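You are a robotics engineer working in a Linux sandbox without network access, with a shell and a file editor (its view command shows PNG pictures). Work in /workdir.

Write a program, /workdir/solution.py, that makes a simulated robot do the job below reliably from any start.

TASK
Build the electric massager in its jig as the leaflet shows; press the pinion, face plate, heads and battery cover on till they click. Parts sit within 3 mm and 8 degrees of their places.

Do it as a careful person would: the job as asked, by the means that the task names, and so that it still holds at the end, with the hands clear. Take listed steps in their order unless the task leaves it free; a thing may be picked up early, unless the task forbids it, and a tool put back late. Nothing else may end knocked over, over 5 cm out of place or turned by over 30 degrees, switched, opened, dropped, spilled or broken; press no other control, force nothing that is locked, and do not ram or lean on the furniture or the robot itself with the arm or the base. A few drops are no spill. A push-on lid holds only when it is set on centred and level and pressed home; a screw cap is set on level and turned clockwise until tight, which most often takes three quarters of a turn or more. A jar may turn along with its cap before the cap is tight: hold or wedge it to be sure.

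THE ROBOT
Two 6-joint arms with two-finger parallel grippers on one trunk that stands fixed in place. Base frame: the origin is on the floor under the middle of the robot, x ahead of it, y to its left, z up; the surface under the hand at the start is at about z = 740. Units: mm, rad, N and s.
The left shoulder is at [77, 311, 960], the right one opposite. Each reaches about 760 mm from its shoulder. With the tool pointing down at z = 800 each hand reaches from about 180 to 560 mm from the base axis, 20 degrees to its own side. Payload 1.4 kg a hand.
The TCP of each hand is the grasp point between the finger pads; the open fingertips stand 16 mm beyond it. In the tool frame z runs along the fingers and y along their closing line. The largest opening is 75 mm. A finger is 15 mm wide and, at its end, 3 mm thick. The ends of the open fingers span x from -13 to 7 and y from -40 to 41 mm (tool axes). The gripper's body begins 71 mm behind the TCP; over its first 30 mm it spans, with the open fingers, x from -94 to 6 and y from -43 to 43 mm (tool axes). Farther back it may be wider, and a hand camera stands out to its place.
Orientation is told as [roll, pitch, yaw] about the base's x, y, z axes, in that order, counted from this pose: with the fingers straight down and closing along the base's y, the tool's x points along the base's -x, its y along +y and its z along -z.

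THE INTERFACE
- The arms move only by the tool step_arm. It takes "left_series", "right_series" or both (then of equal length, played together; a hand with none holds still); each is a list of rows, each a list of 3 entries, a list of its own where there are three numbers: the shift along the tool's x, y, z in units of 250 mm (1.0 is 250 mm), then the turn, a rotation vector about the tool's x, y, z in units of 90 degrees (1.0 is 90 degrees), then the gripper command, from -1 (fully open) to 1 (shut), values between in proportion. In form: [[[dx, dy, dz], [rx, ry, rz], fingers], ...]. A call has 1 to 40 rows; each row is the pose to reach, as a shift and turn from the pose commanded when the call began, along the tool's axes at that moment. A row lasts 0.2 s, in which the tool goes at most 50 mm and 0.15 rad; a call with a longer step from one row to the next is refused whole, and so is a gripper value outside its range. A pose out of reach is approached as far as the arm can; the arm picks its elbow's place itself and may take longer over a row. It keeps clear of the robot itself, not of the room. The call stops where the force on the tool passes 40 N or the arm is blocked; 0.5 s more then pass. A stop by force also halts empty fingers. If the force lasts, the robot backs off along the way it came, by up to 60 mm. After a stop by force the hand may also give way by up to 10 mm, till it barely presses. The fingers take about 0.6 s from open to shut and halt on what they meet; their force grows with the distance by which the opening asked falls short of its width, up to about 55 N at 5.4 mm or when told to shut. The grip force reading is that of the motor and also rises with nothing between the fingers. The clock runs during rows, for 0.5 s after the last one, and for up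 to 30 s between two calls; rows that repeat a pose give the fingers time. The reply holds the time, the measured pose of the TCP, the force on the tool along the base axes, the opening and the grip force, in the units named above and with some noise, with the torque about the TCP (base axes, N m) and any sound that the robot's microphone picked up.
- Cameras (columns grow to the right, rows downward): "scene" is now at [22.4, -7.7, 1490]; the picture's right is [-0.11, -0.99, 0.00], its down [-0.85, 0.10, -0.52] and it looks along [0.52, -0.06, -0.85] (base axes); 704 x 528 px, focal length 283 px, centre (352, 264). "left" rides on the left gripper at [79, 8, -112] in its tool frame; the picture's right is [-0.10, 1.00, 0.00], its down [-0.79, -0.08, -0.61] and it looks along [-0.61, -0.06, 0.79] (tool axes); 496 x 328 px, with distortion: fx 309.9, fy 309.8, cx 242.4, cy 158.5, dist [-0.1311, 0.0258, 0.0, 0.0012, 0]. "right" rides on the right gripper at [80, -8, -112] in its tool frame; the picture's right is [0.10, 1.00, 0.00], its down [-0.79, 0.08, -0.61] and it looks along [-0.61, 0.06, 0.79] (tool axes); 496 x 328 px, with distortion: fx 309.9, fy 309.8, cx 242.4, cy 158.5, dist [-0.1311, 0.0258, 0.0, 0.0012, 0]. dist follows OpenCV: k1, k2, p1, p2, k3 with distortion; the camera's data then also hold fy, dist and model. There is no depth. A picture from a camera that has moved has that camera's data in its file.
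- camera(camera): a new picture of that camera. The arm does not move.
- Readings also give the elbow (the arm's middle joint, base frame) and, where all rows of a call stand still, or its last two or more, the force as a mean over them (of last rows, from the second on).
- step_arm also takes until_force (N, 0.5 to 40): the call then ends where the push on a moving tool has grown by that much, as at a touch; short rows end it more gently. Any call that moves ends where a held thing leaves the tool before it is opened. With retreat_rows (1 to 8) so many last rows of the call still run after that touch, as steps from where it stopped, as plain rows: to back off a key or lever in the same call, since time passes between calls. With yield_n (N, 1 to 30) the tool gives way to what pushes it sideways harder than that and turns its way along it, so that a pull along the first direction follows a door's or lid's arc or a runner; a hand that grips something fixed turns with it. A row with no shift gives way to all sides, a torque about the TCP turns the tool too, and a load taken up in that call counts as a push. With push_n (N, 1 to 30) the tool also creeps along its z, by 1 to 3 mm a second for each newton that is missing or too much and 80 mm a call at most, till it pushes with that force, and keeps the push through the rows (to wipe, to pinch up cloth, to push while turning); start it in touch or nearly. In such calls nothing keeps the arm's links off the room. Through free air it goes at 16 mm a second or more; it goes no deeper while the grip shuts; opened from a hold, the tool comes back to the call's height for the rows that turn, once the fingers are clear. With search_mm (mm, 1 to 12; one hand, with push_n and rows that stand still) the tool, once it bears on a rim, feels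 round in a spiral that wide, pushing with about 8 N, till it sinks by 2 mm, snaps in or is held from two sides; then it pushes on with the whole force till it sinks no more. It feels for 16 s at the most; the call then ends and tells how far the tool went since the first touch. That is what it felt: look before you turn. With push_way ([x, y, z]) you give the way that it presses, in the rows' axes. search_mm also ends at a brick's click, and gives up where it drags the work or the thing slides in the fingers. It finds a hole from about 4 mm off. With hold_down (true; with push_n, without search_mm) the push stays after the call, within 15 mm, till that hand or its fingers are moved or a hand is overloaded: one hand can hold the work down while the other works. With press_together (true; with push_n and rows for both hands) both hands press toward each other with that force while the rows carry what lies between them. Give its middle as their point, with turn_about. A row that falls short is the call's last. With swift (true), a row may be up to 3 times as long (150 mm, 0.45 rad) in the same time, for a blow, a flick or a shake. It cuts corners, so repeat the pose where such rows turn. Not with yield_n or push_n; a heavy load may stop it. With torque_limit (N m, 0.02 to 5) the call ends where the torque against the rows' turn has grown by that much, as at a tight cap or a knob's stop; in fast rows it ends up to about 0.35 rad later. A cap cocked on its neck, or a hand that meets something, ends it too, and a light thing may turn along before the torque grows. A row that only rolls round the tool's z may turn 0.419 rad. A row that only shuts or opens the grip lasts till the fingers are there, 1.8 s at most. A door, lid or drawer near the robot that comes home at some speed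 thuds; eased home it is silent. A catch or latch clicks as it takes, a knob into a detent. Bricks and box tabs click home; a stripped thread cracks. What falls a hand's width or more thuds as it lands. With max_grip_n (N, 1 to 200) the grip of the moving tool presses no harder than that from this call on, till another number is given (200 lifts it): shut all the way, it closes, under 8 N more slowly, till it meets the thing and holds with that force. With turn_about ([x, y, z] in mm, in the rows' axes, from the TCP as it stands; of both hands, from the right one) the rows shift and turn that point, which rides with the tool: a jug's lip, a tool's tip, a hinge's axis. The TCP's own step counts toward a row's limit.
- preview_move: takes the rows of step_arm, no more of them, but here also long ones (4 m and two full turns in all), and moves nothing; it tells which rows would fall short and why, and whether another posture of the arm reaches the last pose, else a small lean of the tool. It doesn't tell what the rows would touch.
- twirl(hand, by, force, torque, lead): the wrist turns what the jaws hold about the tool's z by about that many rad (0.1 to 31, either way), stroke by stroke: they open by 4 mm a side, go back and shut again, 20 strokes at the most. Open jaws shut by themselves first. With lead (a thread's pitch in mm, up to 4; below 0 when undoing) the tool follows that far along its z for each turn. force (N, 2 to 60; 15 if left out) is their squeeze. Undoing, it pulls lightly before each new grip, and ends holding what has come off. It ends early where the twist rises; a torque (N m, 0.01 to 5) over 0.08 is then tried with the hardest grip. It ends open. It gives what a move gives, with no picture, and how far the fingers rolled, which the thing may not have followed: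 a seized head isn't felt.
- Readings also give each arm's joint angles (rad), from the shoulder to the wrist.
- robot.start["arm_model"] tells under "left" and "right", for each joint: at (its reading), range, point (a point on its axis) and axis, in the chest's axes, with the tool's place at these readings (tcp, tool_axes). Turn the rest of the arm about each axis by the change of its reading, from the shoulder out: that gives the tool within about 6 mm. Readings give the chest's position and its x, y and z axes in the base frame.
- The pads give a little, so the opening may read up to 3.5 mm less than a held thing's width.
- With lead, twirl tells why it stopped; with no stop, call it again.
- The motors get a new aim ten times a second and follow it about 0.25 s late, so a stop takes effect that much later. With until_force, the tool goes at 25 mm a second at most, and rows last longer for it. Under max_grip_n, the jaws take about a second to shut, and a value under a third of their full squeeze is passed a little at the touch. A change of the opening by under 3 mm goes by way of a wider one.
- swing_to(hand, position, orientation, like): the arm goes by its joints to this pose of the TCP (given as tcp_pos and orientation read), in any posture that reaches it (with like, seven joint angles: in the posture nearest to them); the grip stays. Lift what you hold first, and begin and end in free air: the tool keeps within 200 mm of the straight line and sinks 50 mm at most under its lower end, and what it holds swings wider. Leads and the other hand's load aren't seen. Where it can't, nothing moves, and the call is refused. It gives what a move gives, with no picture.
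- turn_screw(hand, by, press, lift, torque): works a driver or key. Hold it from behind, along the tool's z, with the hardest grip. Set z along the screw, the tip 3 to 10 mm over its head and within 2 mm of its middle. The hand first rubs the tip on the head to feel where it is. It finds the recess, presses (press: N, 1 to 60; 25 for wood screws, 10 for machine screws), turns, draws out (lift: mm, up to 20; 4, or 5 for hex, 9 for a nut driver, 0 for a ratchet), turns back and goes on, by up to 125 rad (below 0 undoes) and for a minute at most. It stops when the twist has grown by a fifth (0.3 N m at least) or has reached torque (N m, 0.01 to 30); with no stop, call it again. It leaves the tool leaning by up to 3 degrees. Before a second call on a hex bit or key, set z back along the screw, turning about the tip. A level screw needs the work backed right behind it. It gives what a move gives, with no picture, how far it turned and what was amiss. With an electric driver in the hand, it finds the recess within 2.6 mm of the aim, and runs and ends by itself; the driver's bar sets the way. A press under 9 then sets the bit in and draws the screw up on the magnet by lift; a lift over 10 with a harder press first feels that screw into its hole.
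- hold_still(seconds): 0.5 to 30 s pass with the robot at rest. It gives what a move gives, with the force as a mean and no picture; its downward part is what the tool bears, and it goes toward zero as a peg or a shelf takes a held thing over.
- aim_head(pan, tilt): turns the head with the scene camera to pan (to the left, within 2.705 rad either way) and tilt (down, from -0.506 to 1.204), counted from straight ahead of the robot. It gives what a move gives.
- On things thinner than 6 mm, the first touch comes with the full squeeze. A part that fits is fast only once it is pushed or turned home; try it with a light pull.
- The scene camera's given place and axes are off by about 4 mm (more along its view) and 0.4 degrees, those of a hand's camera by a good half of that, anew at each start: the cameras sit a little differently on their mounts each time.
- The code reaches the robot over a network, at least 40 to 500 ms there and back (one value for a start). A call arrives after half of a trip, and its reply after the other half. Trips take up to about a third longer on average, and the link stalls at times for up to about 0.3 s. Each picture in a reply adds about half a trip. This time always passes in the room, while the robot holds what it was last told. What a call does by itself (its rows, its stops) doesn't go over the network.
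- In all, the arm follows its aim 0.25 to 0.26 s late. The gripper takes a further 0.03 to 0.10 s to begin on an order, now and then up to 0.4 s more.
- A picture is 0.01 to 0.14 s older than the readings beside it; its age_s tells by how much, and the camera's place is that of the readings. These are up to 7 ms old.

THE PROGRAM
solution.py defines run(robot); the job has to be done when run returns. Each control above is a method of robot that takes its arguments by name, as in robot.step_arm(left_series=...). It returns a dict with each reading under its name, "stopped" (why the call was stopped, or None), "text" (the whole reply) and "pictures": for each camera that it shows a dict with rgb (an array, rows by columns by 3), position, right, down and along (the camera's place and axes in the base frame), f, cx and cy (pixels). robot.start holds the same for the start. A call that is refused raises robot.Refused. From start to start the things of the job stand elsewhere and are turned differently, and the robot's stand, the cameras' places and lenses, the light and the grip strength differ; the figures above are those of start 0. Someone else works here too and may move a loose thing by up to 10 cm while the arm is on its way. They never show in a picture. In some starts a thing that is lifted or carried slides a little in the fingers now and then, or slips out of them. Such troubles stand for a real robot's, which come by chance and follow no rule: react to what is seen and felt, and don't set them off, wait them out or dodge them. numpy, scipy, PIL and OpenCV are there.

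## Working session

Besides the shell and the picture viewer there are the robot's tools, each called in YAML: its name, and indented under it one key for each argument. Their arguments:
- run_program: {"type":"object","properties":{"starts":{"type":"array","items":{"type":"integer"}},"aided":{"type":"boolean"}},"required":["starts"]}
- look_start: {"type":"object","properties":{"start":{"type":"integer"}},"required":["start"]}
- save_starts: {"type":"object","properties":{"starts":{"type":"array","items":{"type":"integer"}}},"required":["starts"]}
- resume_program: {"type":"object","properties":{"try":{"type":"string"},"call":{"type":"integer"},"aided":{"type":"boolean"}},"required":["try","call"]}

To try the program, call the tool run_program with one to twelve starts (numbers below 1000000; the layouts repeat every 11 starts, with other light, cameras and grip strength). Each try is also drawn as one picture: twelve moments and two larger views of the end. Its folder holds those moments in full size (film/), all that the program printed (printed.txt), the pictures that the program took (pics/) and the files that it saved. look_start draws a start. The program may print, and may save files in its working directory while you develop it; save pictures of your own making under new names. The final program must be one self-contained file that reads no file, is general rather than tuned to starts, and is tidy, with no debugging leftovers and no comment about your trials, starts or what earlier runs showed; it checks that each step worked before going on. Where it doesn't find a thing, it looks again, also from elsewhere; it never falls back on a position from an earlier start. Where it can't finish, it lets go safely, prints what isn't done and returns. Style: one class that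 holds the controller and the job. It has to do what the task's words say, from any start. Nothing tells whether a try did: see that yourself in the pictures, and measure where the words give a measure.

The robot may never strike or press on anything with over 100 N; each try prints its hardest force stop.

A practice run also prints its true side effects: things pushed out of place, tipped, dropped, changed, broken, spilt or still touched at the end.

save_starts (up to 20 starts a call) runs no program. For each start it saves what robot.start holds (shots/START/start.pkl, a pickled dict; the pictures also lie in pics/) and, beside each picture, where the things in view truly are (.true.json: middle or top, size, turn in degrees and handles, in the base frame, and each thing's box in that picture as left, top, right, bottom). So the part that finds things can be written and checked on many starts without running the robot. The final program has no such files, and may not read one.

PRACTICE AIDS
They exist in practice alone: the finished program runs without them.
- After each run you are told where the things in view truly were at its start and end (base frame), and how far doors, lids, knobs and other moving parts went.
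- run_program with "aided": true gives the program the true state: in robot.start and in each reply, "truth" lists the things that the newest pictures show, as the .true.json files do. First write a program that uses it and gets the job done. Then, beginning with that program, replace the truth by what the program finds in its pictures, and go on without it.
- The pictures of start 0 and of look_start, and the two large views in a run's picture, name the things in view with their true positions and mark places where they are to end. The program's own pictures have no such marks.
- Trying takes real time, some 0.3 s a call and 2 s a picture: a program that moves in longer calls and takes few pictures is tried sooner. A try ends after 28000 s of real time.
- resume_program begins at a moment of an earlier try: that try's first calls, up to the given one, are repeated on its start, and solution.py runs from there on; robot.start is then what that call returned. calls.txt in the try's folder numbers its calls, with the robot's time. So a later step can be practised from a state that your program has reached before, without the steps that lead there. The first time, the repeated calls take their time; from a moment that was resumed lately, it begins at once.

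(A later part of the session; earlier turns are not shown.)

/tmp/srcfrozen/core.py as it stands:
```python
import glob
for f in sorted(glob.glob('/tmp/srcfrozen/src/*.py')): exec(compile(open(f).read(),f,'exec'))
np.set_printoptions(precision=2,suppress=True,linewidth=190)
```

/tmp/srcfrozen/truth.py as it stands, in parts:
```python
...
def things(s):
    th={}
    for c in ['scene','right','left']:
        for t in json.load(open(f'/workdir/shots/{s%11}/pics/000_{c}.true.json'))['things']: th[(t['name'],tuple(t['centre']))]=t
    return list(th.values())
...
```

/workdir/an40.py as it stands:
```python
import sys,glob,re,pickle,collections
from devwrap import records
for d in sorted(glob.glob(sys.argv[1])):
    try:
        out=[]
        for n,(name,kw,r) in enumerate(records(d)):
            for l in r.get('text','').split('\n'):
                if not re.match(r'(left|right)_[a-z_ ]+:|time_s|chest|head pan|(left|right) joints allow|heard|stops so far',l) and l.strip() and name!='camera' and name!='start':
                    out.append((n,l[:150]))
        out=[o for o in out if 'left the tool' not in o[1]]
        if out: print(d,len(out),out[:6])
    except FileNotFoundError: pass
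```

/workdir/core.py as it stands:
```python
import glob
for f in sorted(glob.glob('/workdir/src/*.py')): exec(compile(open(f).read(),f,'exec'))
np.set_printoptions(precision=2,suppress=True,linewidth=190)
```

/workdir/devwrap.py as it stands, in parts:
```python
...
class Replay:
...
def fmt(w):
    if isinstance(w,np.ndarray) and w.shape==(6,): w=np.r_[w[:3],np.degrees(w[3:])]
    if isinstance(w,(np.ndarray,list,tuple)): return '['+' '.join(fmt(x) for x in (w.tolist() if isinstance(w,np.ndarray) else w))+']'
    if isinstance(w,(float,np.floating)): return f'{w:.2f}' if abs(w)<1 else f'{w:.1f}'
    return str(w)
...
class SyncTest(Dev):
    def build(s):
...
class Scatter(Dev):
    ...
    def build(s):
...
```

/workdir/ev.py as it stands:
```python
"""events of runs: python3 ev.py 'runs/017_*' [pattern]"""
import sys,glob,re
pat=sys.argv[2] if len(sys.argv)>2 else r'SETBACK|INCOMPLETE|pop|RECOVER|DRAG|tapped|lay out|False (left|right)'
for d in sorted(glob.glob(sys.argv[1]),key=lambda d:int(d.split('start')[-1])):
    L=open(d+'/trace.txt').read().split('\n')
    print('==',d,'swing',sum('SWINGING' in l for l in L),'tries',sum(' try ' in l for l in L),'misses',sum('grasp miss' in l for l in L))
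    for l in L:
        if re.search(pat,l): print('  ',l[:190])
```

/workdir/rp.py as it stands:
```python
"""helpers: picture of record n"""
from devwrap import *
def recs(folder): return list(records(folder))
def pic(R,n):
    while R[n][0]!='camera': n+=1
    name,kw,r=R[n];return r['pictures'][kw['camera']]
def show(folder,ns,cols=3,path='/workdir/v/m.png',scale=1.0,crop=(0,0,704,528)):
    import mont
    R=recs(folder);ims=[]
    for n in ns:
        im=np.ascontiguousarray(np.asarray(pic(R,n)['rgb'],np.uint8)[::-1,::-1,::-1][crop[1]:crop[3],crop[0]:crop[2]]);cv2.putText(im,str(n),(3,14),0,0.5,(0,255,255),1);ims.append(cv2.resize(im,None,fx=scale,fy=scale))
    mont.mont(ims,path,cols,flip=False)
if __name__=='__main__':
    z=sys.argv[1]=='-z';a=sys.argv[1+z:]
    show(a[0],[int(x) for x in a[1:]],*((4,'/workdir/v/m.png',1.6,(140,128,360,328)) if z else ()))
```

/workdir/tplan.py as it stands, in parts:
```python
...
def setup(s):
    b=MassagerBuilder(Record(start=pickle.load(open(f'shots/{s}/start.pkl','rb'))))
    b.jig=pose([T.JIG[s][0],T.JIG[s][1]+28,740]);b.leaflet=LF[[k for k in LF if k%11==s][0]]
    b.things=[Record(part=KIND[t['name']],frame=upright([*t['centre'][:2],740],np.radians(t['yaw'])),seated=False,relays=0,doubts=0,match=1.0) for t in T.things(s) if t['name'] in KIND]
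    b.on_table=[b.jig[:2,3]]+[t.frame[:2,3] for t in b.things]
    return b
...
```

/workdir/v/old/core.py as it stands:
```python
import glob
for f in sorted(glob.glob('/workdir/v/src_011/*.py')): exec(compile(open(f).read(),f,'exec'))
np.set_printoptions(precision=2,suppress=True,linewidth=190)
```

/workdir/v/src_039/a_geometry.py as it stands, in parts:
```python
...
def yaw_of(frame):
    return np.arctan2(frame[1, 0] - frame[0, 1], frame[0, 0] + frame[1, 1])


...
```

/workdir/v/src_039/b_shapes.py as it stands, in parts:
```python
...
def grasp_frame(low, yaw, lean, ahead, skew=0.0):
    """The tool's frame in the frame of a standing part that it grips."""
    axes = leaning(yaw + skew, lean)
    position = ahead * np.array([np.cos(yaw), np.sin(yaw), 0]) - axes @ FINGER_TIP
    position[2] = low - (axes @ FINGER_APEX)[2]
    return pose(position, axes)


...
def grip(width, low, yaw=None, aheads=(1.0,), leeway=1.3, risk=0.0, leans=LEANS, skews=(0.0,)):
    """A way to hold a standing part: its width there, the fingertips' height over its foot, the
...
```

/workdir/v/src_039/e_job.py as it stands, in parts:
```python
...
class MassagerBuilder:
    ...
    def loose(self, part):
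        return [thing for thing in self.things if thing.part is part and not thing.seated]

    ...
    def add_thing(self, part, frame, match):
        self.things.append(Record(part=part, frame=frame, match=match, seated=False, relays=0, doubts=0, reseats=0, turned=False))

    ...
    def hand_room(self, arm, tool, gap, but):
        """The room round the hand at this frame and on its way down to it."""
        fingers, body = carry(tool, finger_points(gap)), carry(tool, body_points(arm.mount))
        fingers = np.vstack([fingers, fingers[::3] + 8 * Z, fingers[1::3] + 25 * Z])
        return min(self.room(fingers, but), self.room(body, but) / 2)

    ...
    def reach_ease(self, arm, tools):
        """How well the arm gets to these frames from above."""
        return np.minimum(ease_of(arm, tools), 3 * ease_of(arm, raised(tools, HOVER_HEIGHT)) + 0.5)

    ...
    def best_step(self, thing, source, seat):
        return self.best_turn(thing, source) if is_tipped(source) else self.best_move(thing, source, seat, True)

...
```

run_program:
  starts: [136,137,138,139,140,141,142,143,144,146,147,167]

```text
start 136: the program ran to its end; ended at 727 s after 342 calls; force stops 0; side effects: none; picture: runs/040_start136/film.png
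truly, at the start (base frame, mm): small motor middle [661.0, 34.0, 760.0], turned 110.0 degrees; nylon gear middle [526.0, -151.0, 753.0], turned 8.0 degrees; nylon gear middle [539.0, 29.0, 753.0], turned 129.0 degrees; nylon gear middle [301.0, -253.0, 753.0], turned 154.0 degrees; nylon gear middle [451.0, 124.0, 753.0], turned -122.0 degrees; battery pack middle [353.0, -26.0, 749.0], turned -113.0 degrees; switch module middle [678.0, -50.0, 749.0], turned -155.0 degrees; brass pinion middle [354.0, -242.0, 746.0], turned -124.0 degrees; face plate middle [520.0, -546.0, 749.0], turned 175.0 degrees; massage head middle [440.0, -162.0, 752.0], turned -147.0 degrees; massage head middle [383.0, -194.0, 752.0], turned -61.0 degrees; massage head middle [584.0, -346.0, 752.0], turned -75.0 degrees; massage head middle [360.0, -631.0, 752.0], turned -20.0 degrees; battery cover middle [546.0, -659.0, 751.0], turned 122.0 degrees; massager housing middle [440.0, -314.0, 775.0], turned -90.0 degrees; scrap tray middle [410.0, 635.0, 760.0], turned -90.0 degrees
truly, at the end (base frame, mm): small motor middle [440.0, -285.0, 776.0], turned -119.0 degrees; nylon gear middle [459.0, -304.0, 800.0], turned -32.0 degrees; nylon gear middle [423.0, -303.0, 800.0], turned 139.0 degrees; nylon gear middle [423.0, -267.0, 800.0], turned 148.0 degrees; battery pack middle [440.0, -352.0, 787.0], turned -90.0 degrees; switch module middle [441.0, -374.0, 787.0], turned -91.0 degrees; face plate middle [441.0, -285.0, 806.0], turned -90.0 degrees; massage head middle [459.0, -304.0, 818.0], turned 173.0 degrees; massage head middle [423.0, -267.0, 818.0], turned -171.0 degrees; massage head middle [459.0, -267.0, 818.0], turned -65.0 degrees; massage head middle [423.0, -303.0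, 818.0], turned 149.0 degrees; battery cover middle [440.0, -362.0, 789.0], turned -90.0 degrees; massager housing middle [441.0, -314.0, 775.0], turned -90.0 degrees; scrap tray middle [410.0, 635.0, 760.0], turned -90.0 degrees
The massager is built.
calls 342 real 1132 cpu 54

start 137: the program ran to its end; ended at 771 s after 335 calls; force stops 0; side effects: none; picture: runs/040_start137/film.png
truly, at the start (base frame, mm): small motor middle [339.0, 237.0, 760.0], turned 174.0 degrees; nylon gear middle [582.0, 188.0, 753.0], turned -72.0 degrees; nylon gear middle [403.0, 51.0, 753.0], turned 41.0 degrees; nylon gear middle [562.0, 114.0, 753.0], turned 101.0 degrees; nylon gear middle [635.0, 249.0, 753.0], turned -180.0 degrees; battery pack middle [410.0, 196.0, 749.0], turned -165.0 degrees; switch module middle [563.0, 391.0, 749.0], turned 147.0 degrees; brass pinion middle [529.0, 293.0, 746.0], turned -64.0 degrees; face plate middle [381.0, -118.0, 749.0], turned 149.0 degrees; massage head middle [428.0, -398.0, 752.0], turned 8.0 degrees; massage head middle [580.0, -362.0, 752.0], turned -9.0 degrees; massage head middle [463.0, -295.0, 752.0], turned 98.0 degrees; massage head middle [462.0, 60.0, 752.0], turned -50.0 degrees; battery cover middle [394.0, -273.0, 751.0], turned -102.0 degrees; massager housing middle [540.0, -64.0, 775.0], turned -90.0 degrees
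truly, at the end (base frame, mm): switch module middle [540.0, -124.0, 787.0], turned -91.0 degrees; face plate middle [541.0, -35.0, 806.0], turned 89.0 degrees; massage head middle [523.0, -53.0, 818.0], turned 8.0 degrees; massage head middle [559.0, -53.0, 818.0], turned -9.0 degrees; massage head middle [523.0, -17.0, 818.0], turned 88.0 degrees; massage head middle [559.0, -17.0, 818.0], turned -99.0 degrees; battery cover middle [540.0, -112.0, 789.0], turned -90.0 degrees
The massager is built.
calls 335 real 1209 cpu 53

start 138: the program ran to its end; ended at 744 s after 326 calls; force stops 0; side effects: none; picture: runs/040_start138/film.png
truly, at the start (base frame, mm): small motor middle [570.0, 105.0, 760.0], turned -58.0 degrees; nylon gear middle [673.0, 39.0, 753.0], turned 91.0 degrees; nylon gear middle [593.0, 249.0, 753.0], turned 11.0 degrees; nylon gear middle [505.0, 370.0, 753.0], turned -166.0 degrees; nylon gear middle [431.0, 111.0, 753.0], turned -163.0 degrees; battery pack middle [635.0, -26.0, 749.0], turned -60.0 degrees; switch module middle [460.0, 180.0, 749.0], turned -151.0 degrees; brass pinion middle [672.0, 178.0, 746.0], turned 81.0 degrees; face plate middle [362.0, -289.0, 749.0], turned 102.0 degrees; massage head middle [461.0, 13.0, 752.0], turned 169.0 degrees; massage head middle [442.0, -87.0, 752.0], turned 102.0 degrees; massage head middle [647.0, -110.0, 752.0], turned 104.0 degrees; massage head middle [549.0, -227.0, 752.0], turned -70.0 degrees; battery cover middle [380.0, -398.0, 751.0], turned -156.0 degrees; massager housing middle [540.0, -64.0, 775.0], turned -90.0 degrees
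truly, at the end (base frame, mm): nylon gear middle [522.0, -53.0, 800.0], turned 82.0 degrees; nylon gear middle [522.0, -18.0, 800.0], turned -1.0 degrees; nylon gear middle [558.0, -54.0, 800.0], turned 114.0 degrees; battery pack middle [540.0, -102.0, 787.0], turned 89.0 degrees; face plate middle [540.0, -36.0, 806.0], turned 179.0 degrees; massage head middle [558.0, -54.0, 818.0], turned 119.0 degrees; massage head middle [558.0, -18.0, 818.0], turned 91.0 degrees; massage head middle [522.0, -53.0, 818.0], turned 123.0 degrees; massage head middle [522.0, -18.0, 818.0], turned -81.0 degrees; battery cover middle [540.0, -113.0, 789.0], turned -90.0 degrees
The massager is built.
calls 326 real 1181 cpu 60

start 139: the program ran to its end; ended at 693 s after 324 calls; force stops 0; side effects: none; picture: runs/040_start139/film.png
truly, at the start (base frame, mm): small motor middle [381.0, 58.0, 760.0], turned -34.0 degrees; nylon gear middle [598.0, 112.0, 753.0], turned 113.0 degrees; nylon gear middle [474.0, 88.0, 753.0], turned -77.0 degrees; nylon gear middle [476.0, 305.0, 753.0], turned 115.0 degrees; nylon gear middle [410.0, 116.0, 753.0], turned -48.0 degrees; battery pack middle [406.0, -38.0, 749.0], turned 118.0 degrees; switch module middle [503.0, 1.0, 749.0], turned -116.0 degrees; face plate middle [422.0, -191.0, 749.0], turned 88.0 degrees; massage head middle [563.0, -239.0, 752.0], turned -51.0 degrees; massage head middle [527.0, -532.0, 752.0], turned -117.0 degrees; massage head middle [589.0, -339.0, 752.0], turned 64.0 degrees; massage head middle [523.0, -375.0, 752.0], turned -10.0 degrees; battery cover middle [371.0, -494.0, 751.0], turned -96.0 degrees; massager housing middle [540.0, -114.0, 775.0], turned -90.0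 degrees
truly, at the end (base frame, mm): nylon gear middle [523.0, -67.0, 800.0], turned 82.0 degrees; nylon gear middle [559.0, -103.0, 800.0], turned -28.0 degrees; nylon gear middle [523.0, -103.0, 800.0], turned 35.0 degrees; nylon gear middle [559.0, -67.0, 800.0], turned -59.0 degrees; brass pinion middle [541.0, -86.0, 793.0], turned -61.0 degrees; face plate middle [541.0, -85.0, 806.0], turned 90.0 degrees; massage head middle [559.0, -67.0, 818.0], turned -51.0 degrees; massage head middle [523.0, -103.0, 818.0], turned -108.0 degrees; massage head middle [559.0, -104.0, 818.0], turned 54.0 degrees; massage head middle [523.0, -67.0, 818.0], turned -19.0 degrees; battery cover middle [540.0, -162.0, 789.0], turned 90.0 degrees
The massager is built.
calls 324 real 1110 cpu 47

start 140: the program ran to its end; ended at 865 s after 388 calls; force stops 0; side effects: none; picture: runs/040_start140/film.png
truly, at the start (base frame, mm): small motor middle [339.0, 141.0, 760.0], turned 173.0 degrees; nylon gear middle [367.0, 283.0, 753.0], turned 111.0 degrees; nylon gear middle [459.0, 206.0, 753.0], turned -37.0 degrees; nylon gear middle [454.0, 116.0, 753.0], turned -1.0 degrees; nylon gear middle [652.0, 97.0, 753.0], turned 83.0 degrees; battery pack middle [621.0, 326.0, 749.0], turned -87.0 degrees; switch module middle [540.0, 232.0, 749.0], turned 44.0 degrees; brass pinion middle [453.0, -60.0, 746.0], turned 170.0 degrees; face plate middle [601.0, -199.0, 749.0], turned -102.0 degrees; massage head middle [672.0, -72.0, 752.0], turned 72.0 degrees; massage head middle [408.0, -307.0, 752.0], turned -95.0 degrees; massage head middle [632.0, -3.0, 752.0], turned -174.0 degrees; massage head middle [393.0, 136.0, 752.0], turned -121.0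 degrees; battery cover middle [384.0, -140.0, 751.0], turned -135.0 degrees; massager housing middle [540.0, 36.0, 775.0], turned -90.0 degrees
truly, at the end (base frame, mm): battery pack middle [540.0, -1.0, 787.0], turned -91.0 degrees; face plate middle [540.0, 65.0, 806.0], turned -91.0 degrees; massage head middle [522.0, 83.0, 818.0], turned 123.0 degrees; massage head middle [522.0, 47.0, 818.0], turned -115.0 degrees; massage head middle [558.0, 47.0, 818.0], turned 136.0 degrees; massage head middle [559.0, 83.0, 818.0], turned -61.0 degrees; battery cover middle [540.0, -12.0, 789.0], turned -90.0 degrees
The massager is built.
calls 388 real 1385 cpu 71

start 141: the program ran to its end; ended at 753 s after 349 calls; force stops 0; side effects: none; picture: runs/040_start141/film.png
truly, at the start (base frame, mm): small motor middle [483.0, 294.0, 760.0], turned 92.0 degrees; nylon gear middle [557.0, 368.0, 753.0], turned 163.0 degrees; nylon gear middle [295.0, 185.0, 753.0], turned -8.0 degrees; nylon gear middle [434.0, 351.0, 753.0], turned 157.0 degrees; nylon gear middle [352.0, 270.0, 753.0], turned 120.0 degrees; battery pack middle [287.0, 116.0, 749.0], turned -1.0 degrees; switch module middle [302.0, 428.0, 749.0], turned -28.0 degrees; brass pinion middle [408.0, 198.0, 746.0], turned -176.0 degrees; face plate middle [551.0, -83.0, 749.0], turned 174.0 degrees; massage head middle [360.0, 124.0, 752.0], turned 118.0 degrees; massage head middle [324.0, 42.0, 752.0], turned -30.0 degrees; massage head middle [572.0, 148.0, 752.0], turned 173.0 degrees; massage head middle [562.0, -183.0, 752.0], turned 162.0 degrees; battery cover middle [569.0, -296.0, 751.0], turned -75.0 degrees; massager housing middle [490.0, 86.0, 775.0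], turned -90.0 degrees
truly, at the end (base frame, mm): battery pack middle [490.0, 49.0, 787.0], turned 90.0 degrees; face plate middle [490.0, 115.0, 806.0], turned -180.0 degrees; massage head middle [508.0, 96.0, 818.0], turned 70.0 degrees; massage head middle [508.0, 132.0, 818.0], turned 61.0 degrees; massage head middle [472.0, 132.0, 818.0], turned 141.0 degrees; massage head middle [472.0, 96.0, 819.0], turned 141.0 degrees; battery cover middle [490.0, 38.0, 789.0], turned 90.0 degrees; massager housing middle [490.0, 86.0, 775.0], turned -90.0 degrees
The massager is built.
calls 349 real 1240 cpu 48

start 142: the program ran to its end; ended at 750 s after 306 calls; force stops 0; side effects: none; picture: runs/040_start142/film.png
truly, at the start (base frame, mm): small motor middle [303.0, 247.0, 760.0], turned 115.0 degrees; nylon gear middle [584.0, 251.0, 753.0], turned -109.0 degrees; nylon gear middle [675.0, 473.0, 753.0], turned 14.0 degrees; nylon gear middle [334.0, 313.0, 753.0], turned -177.0 degrees; nylon gear middle [523.0, 301.0, 753.0], turned -131.0 degrees; battery pack middle [583.0, 141.0, 749.0], turned 178.0 degrees; switch module middle [404.0, 394.0, 749.0], turned -150.0 degrees; brass pinion middle [579.0, 350.0, 746.0], turned -142.0 degrees; face plate middle [497.0, -78.0, 749.0], turned -175.0 degrees; massage head middle [375.0, 188.0, 752.0], turned -137.0 degrees; massage head middle [396.0, -48.0, 752.0], turned -164.0 degrees; massage head middle [428.0, 205.0, 752.0], turned 114.0 degrees; massage head middle [404.0, -241.0, 752.0], turned -167.0 degrees; battery cover middle [474.0, -220.0, 751.0], turned 13.0 degrees; massager housing middle [490.0, 86.0, 775.0], turned -90.0 degrees
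truly, at the end (base frame, mm): battery pack middle [491.0, 49.0, 787.0], turned -90.0 degrees; switch module middle [491.0, 26.0, 787.0], turned -91.0 degrees; face plate middle [491.0, 115.0, 806.0], turned 179.0 degrees; massage head middle [509.0, 97.0, 818.0], turned -146.0 degrees; massage head middle [509.0, 133.0, 818.0], turned -174.0 degrees; massage head middle [473.0, 133.0, 818.0], turned 43.0 degrees; massage head middle [473.0, 97.0, 818.0], turned -147.0 degrees; battery cover middle [490.0, 38.0, 789.0], turned 90.0 degrees; massager housing middle [491.0, 87.0, 775.0], turned -90.0 degrees
The massager is built.
calls 306 real 1140 cpu 47

start 143: the program ran to its end; ended at 877 s after 364 calls; force stops 0; side effects: none; picture: runs/040_start143/film.png
truly, at the start (base frame, mm): small motor middle [628.0, 167.0, 760.0], turned -177.0 degrees; nylon gear middle [495.0, 313.0, 753.0], turned 103.0 degrees; nylon gear middle [556.0, 179.0, 753.0], turned 162.0 degrees; nylon gear middle [383.0, 51.0, 753.0], turned 90.0 degrees; nylon gear middle [503.0, 389.0, 753.0], turned -75.0 degrees; battery pack middle [462.0, 242.0, 749.0], turned 163.0 degrees; switch module middle [430.0, 409.0, 749.0], turned 44.0 degrees; brass pinion middle [632.0, 309.0, 746.0], turned -24.0 degrees; face plate middle [581.0, -172.0, 749.0], turned -36.0 degrees; massage head middle [330.0, -326.0, 752.0], turned 51.0 degrees; massage head middle [354.0, -263.0, 752.0], turned 100.0 degrees; massage head middle [602.0, -304.0, 752.0], turned -68.0 degrees; battery cover middle [413.0, -169.0, 751.0], turned -2.0 degrees; massager housing middle [540.0, -14.0, 775.0], turned -90.0 degrees
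truly, at the end (base frame, mm): battery pack middle [540.0, -51.0, 787.0], turned -91.0 degrees; switch module middle [539.0, -74.0, 787.0], turned -91.0 degrees; face plate middle [541.0, 15.0, 806.0], turned -1.0 degrees; massage head middle [559.0, 33.0, 818.0], turned 97.0 degrees; massage head middle [523.0, -2.0, 818.0], turned 41.0 degrees; massage head middle [559.0, -3.0, 818.0], turned 90.0 degrees; massage head middle [523.0, 34.0, 818.0], turned -59.0 degrees; battery cover middle [540.0, -62.0, 789.0], turned 90.0 degrees
The massager is built.
calls 364 real 1375 cpu 55

start 144: the program ran to its end; ended at 773 s after 334 calls; force stops 0; side effects: none; picture: runs/040_start144/film.png
truly, at the start (base frame, mm): small motor middle [406.0, -184.0, 760.0], turned 175.0 degrees; nylon gear middle [456.0, -37.0, 753.0], turned -66.0 degrees; nylon gear middle [701.0, 357.0, 753.0], turned -75.0 degrees; nylon gear middle [560.0, -174.0, 753.0], turned -28.0 degrees; nylon gear middle [554.0, 330.0, 753.0], turned -123.0 degrees; battery pack middle [619.0, 259.0, 749.0], turned 28.0 degrees; switch module middle [455.0, 57.0, 749.0], turned 99.0 degrees; brass pinion middle [648.0, -20.0, 746.0], turned -29.0 degrees; face plate middle [687.0, -244.0, 749.0], turned 80.0 degrees; massage head middle [435.0, -111.0, 752.0], turned -164.0 degrees; massage head middle [398.0, 38.0, 752.0], turned 78.0 degrees; massage head middle [499.0, -127.0, 752.0], turned -148.0 degrees; massage head middle [469.0, -239.0, 752.0], turned -167.0 degrees; battery cover middle [503.0, -360.0, 751.0], turned -51.0 degrees; massager housing middle [540.0, -14.0, 775.0], turned -90.0 degrees
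truly, at the end (base frame, mm): battery pack middle [540.0, -52.0, 787.0], turned 89.0 degrees; switch module middle [540.0, -75.0, 787.0], turned 90.0 degrees; face plate middle [540.0, 14.0, 806.0], turned 91.0 degrees; massage head middle [558.0, 32.0, 818.0], turned 137.0 degrees; massage head middle [558.0, -4.0, 818.0], turned 69.0 degrees; massage head middle [522.0, 32.0, 818.0], turned 124.0 degrees; massage head middle [522.0, -4.0, 818.0], turned -177.0 degrees; battery cover middle [540.0, -63.0, 789.0], turned 90.0 degrees
The massager is built.
calls 334 real 1211 cpu 59

start 146: the program ran to its end; ended at 846 s after 388 calls; force stops 0; side effects: none; picture: runs/040_start146/film.png
truly, at the start (base frame, mm): small motor middle [393.0, 194.0, 760.0], turned -154.0 degrees; nylon gear middle [637.0, 159.0, 753.0], turned -103.0 degrees; nylon gear middle [626.0, 246.0, 753.0], turned 131.0 degrees; nylon gear middle [476.0, 73.0, 753.0], turned 165.0 degrees; nylon gear middle [469.0, 14.0, 753.0], turned 57.0 degrees; battery pack middle [449.0, 195.0, 749.0], turned 27.0 degrees; switch module middle [703.0, 248.0, 749.0], turned -164.0 degrees; face plate middle [770.0, -197.0, 749.0], turned 94.0 degrees; massage head middle [475.0, -51.0, 752.0], turned 20.0 degrees; massage head middle [395.0, -30.0, 752.0], turned 123.0 degrees; massage head middle [553.0, -319.0, 752.0], turned -111.0 degrees; massage head middle [499.0, -106.0, 752.0], turned 72.0 degrees; battery cover middle [473.0, -313.0, 751.0], turned -63.0 degrees; massager housing middle [590.0, -14.0, 775.0], turned -90.0 degrees
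truly, at the end (base frame, mm): battery pack middle [591.0, -53.0, 787.0], turned 90.0 degrees; switch module middle [591.0, -76.0, 787.0], turned 90.0 degrees; face plate middle [590.0, 13.0, 806.0], turned 90.0 degrees; massage head middle [608.0, -5.0, 818.0], turned -39.0 degrees; massage head middle [572.0, 31.0, 818.0], turned -177.0 degrees; massage head middle [572.0, -5.0, 818.0], turned -112.0 degrees; massage head middle [608.0, 32.0, 818.0], turned 162.0 degrees; battery cover middle [590.0, -64.0, 789.0], turned -90.0 degrees
The massager is built.
calls 388 real 1415 cpu 64

start 147: the program ran to its end; ended at 917 s after 382 calls; force stops 0; side effects: none; picture: runs/040_start147/film.png
truly, at the start (base frame, mm): small motor middle [661.0, 34.0, 760.0], turned 110.0 degrees; nylon gear middle [526.0, -151.0, 753.0], turned 8.0 degrees; nylon gear middle [539.0, 29.0, 753.0], turned 129.0 degrees; nylon gear middle [301.0, -253.0, 753.0], turned 154.0 degrees; nylon gear middle [451.0, 124.0, 753.0], turned -122.0 degrees; battery pack middle [353.0, -26.0, 749.0], turned -113.0 degrees; switch module middle [678.0, -50.0, 749.0], turned -155.0 degrees; brass pinion middle [354.0, -242.0, 746.0], turned -124.0 degrees; face plate middle [520.0, -546.0, 749.0], turned 175.0 degrees; massage head middle [440.0, -162.0, 752.0], turned -147.0 degrees; massage head middle [383.0, -194.0, 752.0], turned -61.0 degrees; massage head middle [584.0, -346.0, 752.0], turned -75.0 degrees; massage head middle [360.0, -631.0, 752.0], turned -20.0 degrees; battery cover middle [546.0, -659.0, 751.0], turned 122.0 degrees; massager housing middle [440.0, -314.0, 775.0], turned -90.0 degrees; leaflet middle [733.0, -349.0, 873.0], turned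 -85.0 degrees
truly, at the end (base frame, mm): small motor middle [440.0, -285.0, 776.0], turned 58.0 degrees; nylon gear middle [458.0, -303.0, 800.0], turned 108.0 degrees; nylon gear middle [423.0, -303.0, 800.0], turned 49.0 degrees; nylon gear middle [423.0, -267.0, 800.0], turned -133.0 degrees; battery pack middle [440.0, -351.0, 787.0], turned -90.0 degrees; switch module middle [440.0, -374.0, 787.0], turned -91.0 degrees; brass pinion middle [440.0, -285.0, 793.0], turned -137.0 degrees; face plate middle [441.0, -285.0, 806.0], turned 179.0 degrees; massage head middle [458.0, -303.0, 818.0], turned 122.0 degrees; massage head middle [423.0, -267.0, 818.0], turned -142.0 degrees; massage head middle [459.0, -267.0, 818.0], turned -76.0 degrees; massage head middle [423.0, -303.0, 818.0], turned 28.0 degrees; battery cover middle [440.0, -362.0, 789.0], turned -91.0 degrees; massager housing middle [440.0, -314.0, 775.0], turned -91.0 degrees; scrap tray middle [410.0, 635.0, 760.0], turned -90.0 degrees
The massager is built.
calls 382 real 1384 cpu 72

start 167: the program ran to its end; ended at 860 s after 388 calls; force stops 0; side effects: none; picture: runs/040_start167/film.png
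truly, at the start (base frame, mm): small motor middle [524.0, 222.0, 760.0], turned -76.0 degrees; nylon gear middle [736.0, 376.0, 753.0], turned 104.0 degrees; nylon gear middle [587.0, 309.0, 753.0], turned 170.0 degrees; nylon gear middle [385.0, 62.0, 753.0], turned -16.0 degrees; nylon gear middle [441.0, 270.0, 753.0], turned -8.0 degrees; battery pack middle [509.0, -53.0, 749.0], turned -65.0 degrees; brass pinion middle [699.0, 185.0, 746.0], turned -21.0 degrees; face plate middle [650.0, -95.0, 749.0], turned 134.0 degrees; massage head middle [382.0, -15.0, 752.0], turned -8.0 degrees; massage head middle [546.0, -152.0, 752.0], turned 136.0 degrees; massage head middle [479.0, -120.0, 752.0], turned 33.0 degrees; massage head middle [464.0, 4.0, 752.0], turned 166.0 degrees; battery cover middle [496.0, -286.0, 751.0], turned 23.0 degrees; massager housing middle [590.0, 86.0, 775.0], turned -90.0 degrees
truly, at the end (base frame, mm): battery pack middle [590.0, 47.0, 787.0], turned -90.0 degrees; switch module middle [590.0, 24.0, 787.0], turned 90.0 degrees; face plate middle [590.0, 113.0, 806.0], turned -1.0 degrees; massage head middle [608.0, 95.0, 818.0], turned 112.0 degrees; massage head middle [572.0, 95.0, 818.0], turned 88.0 degrees; massage head middle [572.0, 131.0, 818.0], turned 34.0 degrees; massage head middle [608.0, 131.0, 819.0], turned -160.0 degrees; battery cover middle [590.0, 36.0, 789.0], turned 90.0 degrees
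The massager is built.
calls 388 real 1366 cpu 61
```

```bash
cd /workdir && python3 build.py && python3 ev.py 'runs/040_*' 'SETBACK|INCOMPLETE|pop|RECOVER|DRAG|FALLEN|found 1[0-3]|found 1[5-9]|lay out|tapped.* 3 $|thud' | cut -c1-220; python3 an40.py 'runs/040_*' | cut -c1-400
```

```text
2252 lines; longest 130
== runs/040_start136 swing 9 tries 15 misses 22
== runs/040_start137 swing 9 tries 14 misses 21
    46 t133 SETBACK the motor isn't where it was 
    56 t160 INCOMPLETE stopped in row 10 (right hand): the held thing left the tool; the commanded pose is now the measured one 0.00  | stopped in row 10 (right hand): the held thing left the t
    56 t160 SETBACK the motor slipped out 
    56 t160 RECOVER motor 0.00 22.4 [380.8 131.5 897.2] 
== runs/040_start138 swing 1 tries 14 misses 22
    50 t145 lay out battery True 
    86 t225 SETBACK the pinion isn't where it was 
    96 t243 SETBACK the pinion isn't gripped well 
== runs/040_start139 swing 13 tries 15 misses 20
== runs/040_start140 swing 3 tries 18 misses 26
    51 t142 SETBACK the motor isn't where it was 
== runs/040_start141 swing 7 tries 17 misses 22
== runs/040_start142 swing 2 tries 15 misses 21
== runs/040_start143 swing 1 tries 17 misses 23
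    82 t217 SETBACK the pinion isn't gripped well 
   140 t347 SETBACK the gear isn't where it was 
== runs/040_start144 swing 2 tries 16 misses 22
    50 t141 SETBACK the motor isn't where it was 
== runs/040_start146 swing 12 tries 18 misses 24
   153 t347 SETBACK the face plate is out of reach for this grasp 
   156 t352 DRAG right [-99.0 -14.3 0.00] 55.0 0.95 
== runs/040_start147 swing 5 tries 18 misses 27
== runs/040_start167 swing 0 tries 15 misses 26
   357 t788 HEARD pop 
   366 t804 tapped face plate [1.7 0.98 -1.2] [0.60 -0.30 6.3] 3 
```

```bash
cd /workdir && awk '$1>=338 && $1<=372' runs/040_start167/trace.txt | cut -c1-200; echo; awk '$1>=86 && $1<=104' runs/040_start138/trace.txt | cut -c1-200; echo; awk '$1>=74 && $1<=92' runs/040_start143/trace.txt | cut -c1-200
```

```text
340 t748 sight battery 0.90 0.33 100 [0.30 -0.54 2.6 -0.02 0.05 -0.49] 
340 t748 PLAN battery True left 18 [35.0 35.0] 399 [15.0 2.8] 1.1 [390.1 -0.34] [591.1 49.1] [0.00 0.00] 
343 t762 sight battery 0.88 0.33 100 [-0.38 -1.5 -0.87 -0.01 -0.03 -0.02] 
345 t766 sight battery 0.65 0.21 100 [-0.07 -0.08 -0.22 -0.03 -0.05 0.62] 
345 t766 grasp miss [0.16 -0.39 1.4 -0.09 -0.23 0.64] 
346 t767 gripped 16.7 58.2 
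348 t772 held 0.68 0.68 [0.71 -0.00 -0.25 0.02 0.07 -0.06] [0.29 -0.08 -0.09 0.02 0.26 -0.04] 
348 t772 align [-3.4 -2.1 15.8 -0.08 0.11 0.53] [0.00 0.00 0.00] 
350 t775 held 0.72 0.72 [0.52 -0.01 -0.17 -0.00 0.14 -0.05] [0.19 -0.11 -0.02 0.00 0.29 -0.05] 
350 t775 align [1.1 2.1 9.6 -0.16 -0.31 0.41] [0.00 0.00 0.00] 
352 t778 held 0.73 0.70 [0.58 0.00 0.11 -0.04 -1.2 0.01] [0.04 -0.15 0.30 -0.07 -0.12 0.12] 
352 t778 align [-0.79 0.09 8.7 -0.00 -0.42 0.16] [0.00 0.00 0.00] 
352 t778 try [-0.63 0.30 0.00] [0.00 0.00 0.00] 
353 t783 lowered [-0.06 -0.26 1.1] [0.10 1.3 0.50] 
354 t784 home [0.39 -0.51 0.22] [-0.30 -0.40 2.1] 
355 t785 pressed [0.60 0.37 -0.89] [-0.20 0.50 5.8] 4 
355 t785 release 2.3 
357 t788 HEARD pop 
359 t791 rests at [-0.02 0.20 1.0 -0.47 -0.07 -0.54] 0.92 
365 t802 HEARD snap 
366 t804 tapped face plate [1.7 0.98 -1.2] [0.60 -0.30 6.3] 3 
369 t808 PLAN battery cover True right 54 [40.0 40.0] 382 [15.0 1.4] 1.7 [496.5 -292.8] [591.1 38.0] [0.00 0.00] 
372 t822 sight battery cover 0.80 0.33 165 [-3.1 6.4 -0.62 -0.02 0.51 -0.35] 

 86 t225 sight pinion 0.09 0.36 86 [-1.8 0.84 -4.2 0.01 -0.00 14.6] 
 86 t225 new pinion [678.9 271.9] 0.67 False [] 
 86 t225 SETBACK the pinion isn't where it was 
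 89 t230 PLAN pinion True left 12 [35.0 35.0] 657 [9.9 5.2] 2.8 [678.9 271.9] [538.2 -33.4] [0.00 0.00] 
 91 t234 sight pinion 0.68 0.33 90 [0.71 3.8 -1.0 -0.00 0.00 1.3] 
 93 t238 sight pinion 0.46 0.21 87 [0.50 -4.0 0.02 0.03 0.03 -0.05] 
 93 t238 grasp miss [0.26 -4.1 -0.04 -0.17 0.15 0.06] 
 95 t242 sight pinion 0.41 0.21 89 [-0.70 0.25 0.19 -0.00 0.02 0.27] 
 95 t242 grasp miss [-0.61 0.32 0.89 -0.01 -0.06 -0.02] 
 96 t243 gripped 14.8 50.0 
 96 t243 SETBACK the pinion isn't gripped well 
 99 t248 PLAN pinion True left 12 [35.0 35.0] 539 [9.1 5.2] 2.8 [679.4 271.9] [538.2 -33.4] [0.00 0.00] 
101 t252 sight pinion 0.64 0.33 90 [-0.08 0.76 -0.77 0.00 -0.02 6.0] 
103 t256 sight pinion 0.49 0.21 89 [-0.80 -2.8 1.0 0.02 -0.01 -0.21] 
103 t256 grasp miss [-1.2 -2.2 -0.26 0.03 -0.02 0.11] 

 75 t204 sight pinion 0.68 0.33 90 [3.2 1.2 0.08 -0.01 0.01 19.3] 
 77 t208 sight pinion 0.60 0.21 86 [1.2 -4.0 -1.5 0.01 0.04 -0.38] 
 77 t208 grasp miss [1.0 -3.6 -2.8 -0.02 0.10 0.20] 
 79 t212 sight pinion 0.60 0.21 86 [0.85 -0.46 -0.48 0.00 0.05 -0.49] 
 79 t212 grasp miss [-0.76 -2.1 -2.7 0.08 0.56 -0.20] 
 81 t216 sight pinion 0.63 0.21 89 [0.28 0.03 -0.11 0.07 0.04 0.94] 
 81 t216 grasp miss [0.22 0.42 -0.43 0.08 -0.05 -0.18] 
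 82 t217 gripped 15.0 55.3 
 82 t217 SETBACK the pinion isn't gripped well 
 85 t222 PLAN pinion True left 12 [25.0 25.0] 672 [7.8 5.2] 2.9 [640.6 307.9] [544.4 12.4] [0.00 0.00] 
 87 t226 sight pinion 0.76 0.33 89 [0.19 1.7 -1.0 0.02 0.01 -0.22] 
 89 t230 sight pinion 0.62 0.21 89 [-0.19 -0.19 0.74 0.09 -0.00 0.99] 
 89 t230 grasp miss [-0.60 0.11 0.53 0.21 0.16 0.28] 
 90 t232 gripped 10.5 54.5 
 92 t238 held 0.62 0.60 [-0.14 -0.01 0.07 -0.20 -0.17 -0.69] [-0.64 0.25 -0.64 -0.12 -0.10 0.69] 
 92 t238 align [-1.8 2.8 17.5 0.09 -0.20 0.00] [0.00 0.00 0.00] 
```

```bash
cd /workdir && sed -n 1,30p tplan.py && cat > t43.py <<'EOF'
from tplan import *
b=setup(2)
b.things=[]
for part in (PLATE,HEAD,SWITCH):
    for seat in part.seats:
        b.add_thing(part,b.jig@seat,1.0);b.things[-1].seated=True
b.add_thing(BATTERY,b.jig@BATTERY.seats[0],1.0);t=b.things[-1];arm=b.arms[0]
allt=b.things
for low in (12.5,14):
  for ahead in (1,-8,-12,-15,-18):
    out=[]
    for lean in (25,30,35,40,44):
        for yaw in (np.pi/2,3*np.pi/2):
            tool=t.frame@grasp_frame(low,yaw,np.radians(lean),ahead)
            if tool[0,2]<0: continue
            rooms=[]
            for kind in (PLATE,HEAD,None):
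                b.things=[x for x in allt if x.part is kind]
                rooms.append(b.hand_room(arm,tool,20.3,t))
            out.append(f"{lean}: e{b.reach_ease(arm,tool[None])[0]:.1f}/{b.reach_ease(b.arms[1],tool[None])[0]:.1f} "+fmt(rooms))
    print(low,ahead,' | '.join(out))
EOF
python3 t43.py; python3 rp.py runs/040_start167 352 359 345
```

```text
from devwrap import *
LF=pickle.load(open('v/leaflets.pkl','rb'))
def setup(s):
    b=MassagerBuilder(Record(start=pickle.load(open(f'shots/{s}/start.pkl','rb'))))
    b.jig=pose([T.JIG[s][0],T.JIG[s][1]+28,740]);b.leaflet=LF[[k for k in LF if k%11==s][0]]
    b.things=[Record(part=KIND[t['name']],frame=upright([*t['centre'][:2],740],np.radians(t['yaw'])),seated=False,relays=0,doubts=0,match=1.0) for t in T.things(s) if t['name'] in KIND]
    b.on_table=[b.jig[:2,3]]+[t.frame[:2,3] for t in b.things]
    return b
def desc(p):
    if p is None: return 'NONE'
    g=p.goal@p.grasp
    return f"{p.thing.part.name[-5:]}{'' if p.seated else '>'+str(p.goal[:2,3].astype(int))} {p.arm.side[0]} w{p.hold.width} L{np.degrees(p.lean[0]):.0f} y{np.degrees(np.arctan2(-g[0,1],g[1,1])):.0f} r{p.room[0]:.0f}/{p.room[1]:.0f} s{int(p.shown)} m{p.merit:.1f}"
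if __name__=='__main__':
  for s in map(int,sys.argv[1:]):
    b=setup(s);t0=time.time();out=[]
    def sd(p): out.append(desc(p));p.thing.frame=p.goal;p.thing.relays+=1
    b.carry_out=sd;b.lay_out();out.append('|')
    for part in LEAFLET_ORDER:
        for seat in part.seats:
            for k in range(3):
                if not b.loose(part): break
                p=b.best_plan(part,b.jig@seat)
                if not p: out.append(part.name+' NONE');t=b.loose(part)[0];t.frame=b.jig@seat;t.seated=True;break
                if p.seated: out.append(desc(p));p.thing.frame=b.jig@seat;p.thing.seated=True;break
                sd(p)
    print('==',s,'; '.join(out),round(time.time()-t0,1))
12.5 1 25: e-1.0/-3.3 [2.4 3.0 3.0] | 30: e0.7/-2.4 [2.3 3.0 3.0] | 35: e1.0/-1.6 [2.5 3.0 3.0] | 40: e1.0/-0.8 [2.4 3.1 3.1] | 44: e1.0/0.6 [2.6 3.0 3.0]
12.5 -8 25: e-0.7/-3.0 [3.6 4.3 4.3] | 30: e0.8/-2.1 [3.8 4.5 4.5] | 35: e1.0/-1.3 [4.2 4.8 4.8] | 40: e1.0/0.4 [4.4 5.1 5.1] | 44: e1.0/0.8 [4.6 5.0 5.0]
12.5 -12 25: e0.4/-2.8 [4.2 5.0 5.0] | 30: e0.9/-2.0 [4.5 5.2 5.2] | 35: e1.0/-1.2 [4.8 5.4 5.4] | 40: e1.0/0.5 [5.3 5.6 5.6] | 44: e1.0/0.8 [5.5 5.9 5.9]
12.5 -15 25: e0.5/-2.7 [4.8 5.2 5.2] | 30: e1.0/-1.9 [5.1 5.5 5.5] | 35: e1.0/-1.1 [5.4 6.0 6.0] | 40: e1.0/0.5 [5.7 6.2 6.2] | 44: e1.0/0.9 [5.9 6.4 6.4]
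12.5 -18 25: e0.6/-2.6 [5.1 5.8 5.8] | 30: e1.0/-1.8 [5.4 6.0 6.0] | 35: e1.0/-1.0 [6.1 6.4 6.4] | 40: e1.0/0.6 [6.4 7.0 7.0] | 44: e1.0/0.9 [6.7 7.1 7.1]
14 1 25: e-1.1/-3.3 [2.6 3.2 3.2] | 30: e0.7/-2.5 [2.5 3.3 3.3] | 35: e1.0/-1.6 [2.5 3.4 3.4] | 40: e1.0/-0.8 [2.8 3.1 3.1] | 44: e1.0/0.6 [2.7 3.3 3.3]
14 -8 25: e-0.7/-3.0 [4.0 4.5 4.5] | 30: e0.8/-2.1 [4.3 4.7 4.7] | 35: e1.0/-1.3 [4.5 4.9 4.9] | 40: e1.0/0.4 [4.7 5.1 5.1] | 44: e1.0/0.7 [4.8 5.2 5.2]
14 -12 25: e0.4/-2.9 [4.5 5.2 5.2] | 30: e0.9/-2.0 [4.8 5.4 5.4] | 35: e1.0/-1.2 [5.1 5.7 5.7] | 40: e1.0/0.5 [5.3 5.9 5.9] | 44: e1.0/0.8 [5.5 6.1 6.1]
14 -15 25: e0.5/-2.7 [4.9 5.6 5.6] | 30: e1.0/-1.9 [5.4 5.8 5.8] | 35: e1.0/-1.1 [5.7 6.2 6.2] | 40: e1.0/0.5 [5.9 6.4 6.4] | 44: e1.0/0.9 [6.1 6.5 6.5]
14 -18 25: e0.6/-2.6 [5.5 5.8 5.8] | 30: e1.0/-1.8 [5.8 6.5 6.5] | 35: e1.0/-1.0 [6.2 6.7 6.7] | 40: e1.0/0.6 [6.5 7.0 7.0] | 44: e1.0/0.9 [6.8 7.2 7.2]
```

View /workdir/v/m.png

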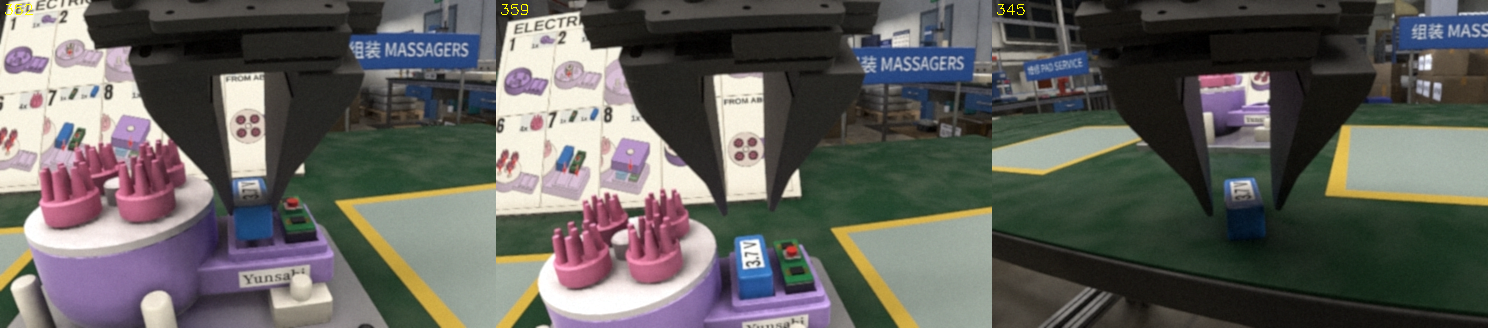

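```bash
cd /workdir && grep -h "PLAN battery " runs/040_start167/trace.txt runs/036_start{123,134,145}/trace.txt | grep -v cover | cut -c1-150; grep -h "PLAN battery True" runs/03[56]_start1??/trace.txt runs/040*/trace.txt | grep " 18 " | cut -c1-150; cat > t44.py <<'EOF'
from devwrap import *
class R(Dev):
    def trace(s,*w,**k): pass
    def best_plan(s,part,seat):
        if part is BATTERY:
            t=s.loose(part)[0];old=part.grips
            for name,gr in (('1',[grip(18,12.5,np.pi/2,(1.0,),2.0,risk=1.0)]),('-12',[grip(18,12.5,np.pi/2,(-12.0,),2.0,risk=1.0)]),('42',old[1:])):
                part.grips=gr;s.measured={};p=s.best_step(t,t.frame,seat)
                print(s.robot.n,name,t.frame[:2,3],np.degrees(yaw_of(t.frame)),p and (p.arm.side,round(p.merit,2),np.degrees(p.lean),p.room,p.shown,s.reach_ease(p.arm,np.array([p.source,p.goal])@p.grasp)))
            part.grips=old
        return super().best_plan(part,seat)
try: R(Replay('runs/040_start167')).build()
except Done as e: print(e)
EOF
python3 t44.py
```

```text
327 t716 PLAN battery False right 18 [25.0 25.0] False [15.0 15.0] 1.4 [509.0 -54.0] [390.0 -0.00] [0.00 0.00] 
340 t748 PLAN battery True left 18 [35.0 35.0] 399 [15.0 2.8] 1.1 [390.1 -0.34] [591.1 49.1] [0.00 0.00] 
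355 t788 PLAN battery False right 18 [25.0 25.0] False [15.0 15.0] 1.4 [507.2 -53.1] [390.0 -0.00] [0.00 0.00] 
371 t826 PLAN battery True left 18 [35.0 35.0] 398 [15.0 2.8] 1.1 [390.1 0.58] [591.6 49.3] [0.00 0.00] 
327 t690 PLAN battery False right 18 [25.0 25.0] False [15.0 15.0] 1.4 [506.4 -55.9] [390.0 -0.02] [0.00 0.00] 
340 t723 PLAN battery True left 18 [35.0 35.0] 395 [15.0 2.8] 1.1 [390.1 0.05] [590.3 44.8] [0.00 0.00] 
327 t684 PLAN battery False right 18 [25.0 25.0] False [14.9 15.0] 1.4 [509.6 -53.2] [390.0 0.00] [0.00 0.00] 
340 t717 PLAN battery True left 18 [35.0 35.0] 413 [15.0 2.8] 1.1 [390.5 -0.62] [591.4 49.0] [0.00 0.00] 
338 t728 PLAN battery True left 18 [35.0 35.0] 318 [15.0 2.0] 0.84 [389.1 -0.33] [589.2 45.2] [0.00 0.00] 
371 t826 PLAN battery True left 18 [35.0 35.0] 398 [15.0 2.8] 1.1 [390.1 0.58] [591.6 49.3] [0.00 0.00] 
340 t723 PLAN battery True left 18 [35.0 35.0] 395 [15.0 2.8] 1.1 [390.1 0.05] [590.3 44.8] [0.00 0.00] 
340 t717 PLAN battery True left 18 [35.0 35.0] 413 [15.0 2.8] 1.1 [390.5 -0.62] [591.4 49.0] [0.00 0.00] 
340 t748 PLAN battery True left 18 [35.0 35.0] 399 [15.0 2.8] 1.1 [390.1 -0.34] [591.1 49.1] [0.00 0.00] 
327 1 [509.01 -54.03] 114.32003283973387 ('right', np.float64(0.81), array([44., 44.]), (15.0, np.float64(2.616960395215777)), np.int64(372), array([1.  , 0.84]))
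327 -12 [509.01 -54.03] 114.32003283973387 ('right', np.float64(0.92), array([44., 44.]), (15.0, np.float64(2.8000000000000203)), np.int64(389), array([1., 1.]))
327 42 [509.01 -54.03] 114.32003283973387 None
340 1 [390.1   -0.34] 113.80867258621663 ('left', np.float64(1.0), array([35., 35.]), (15.0, np.float64(2.538226914574672)), np.int64(383), array([1. , 0.9]))
340 -12 [390.1   -0.34] 113.80867258621663 ('left', np.float64(1.06), array([35., 35.]), (15.0, np.float64(2.8000000000000203)), np.int64(399), array([1., 1.]))
340 42 [390.1   -0.34] 113.80867258621663 None
The massager is built.
```

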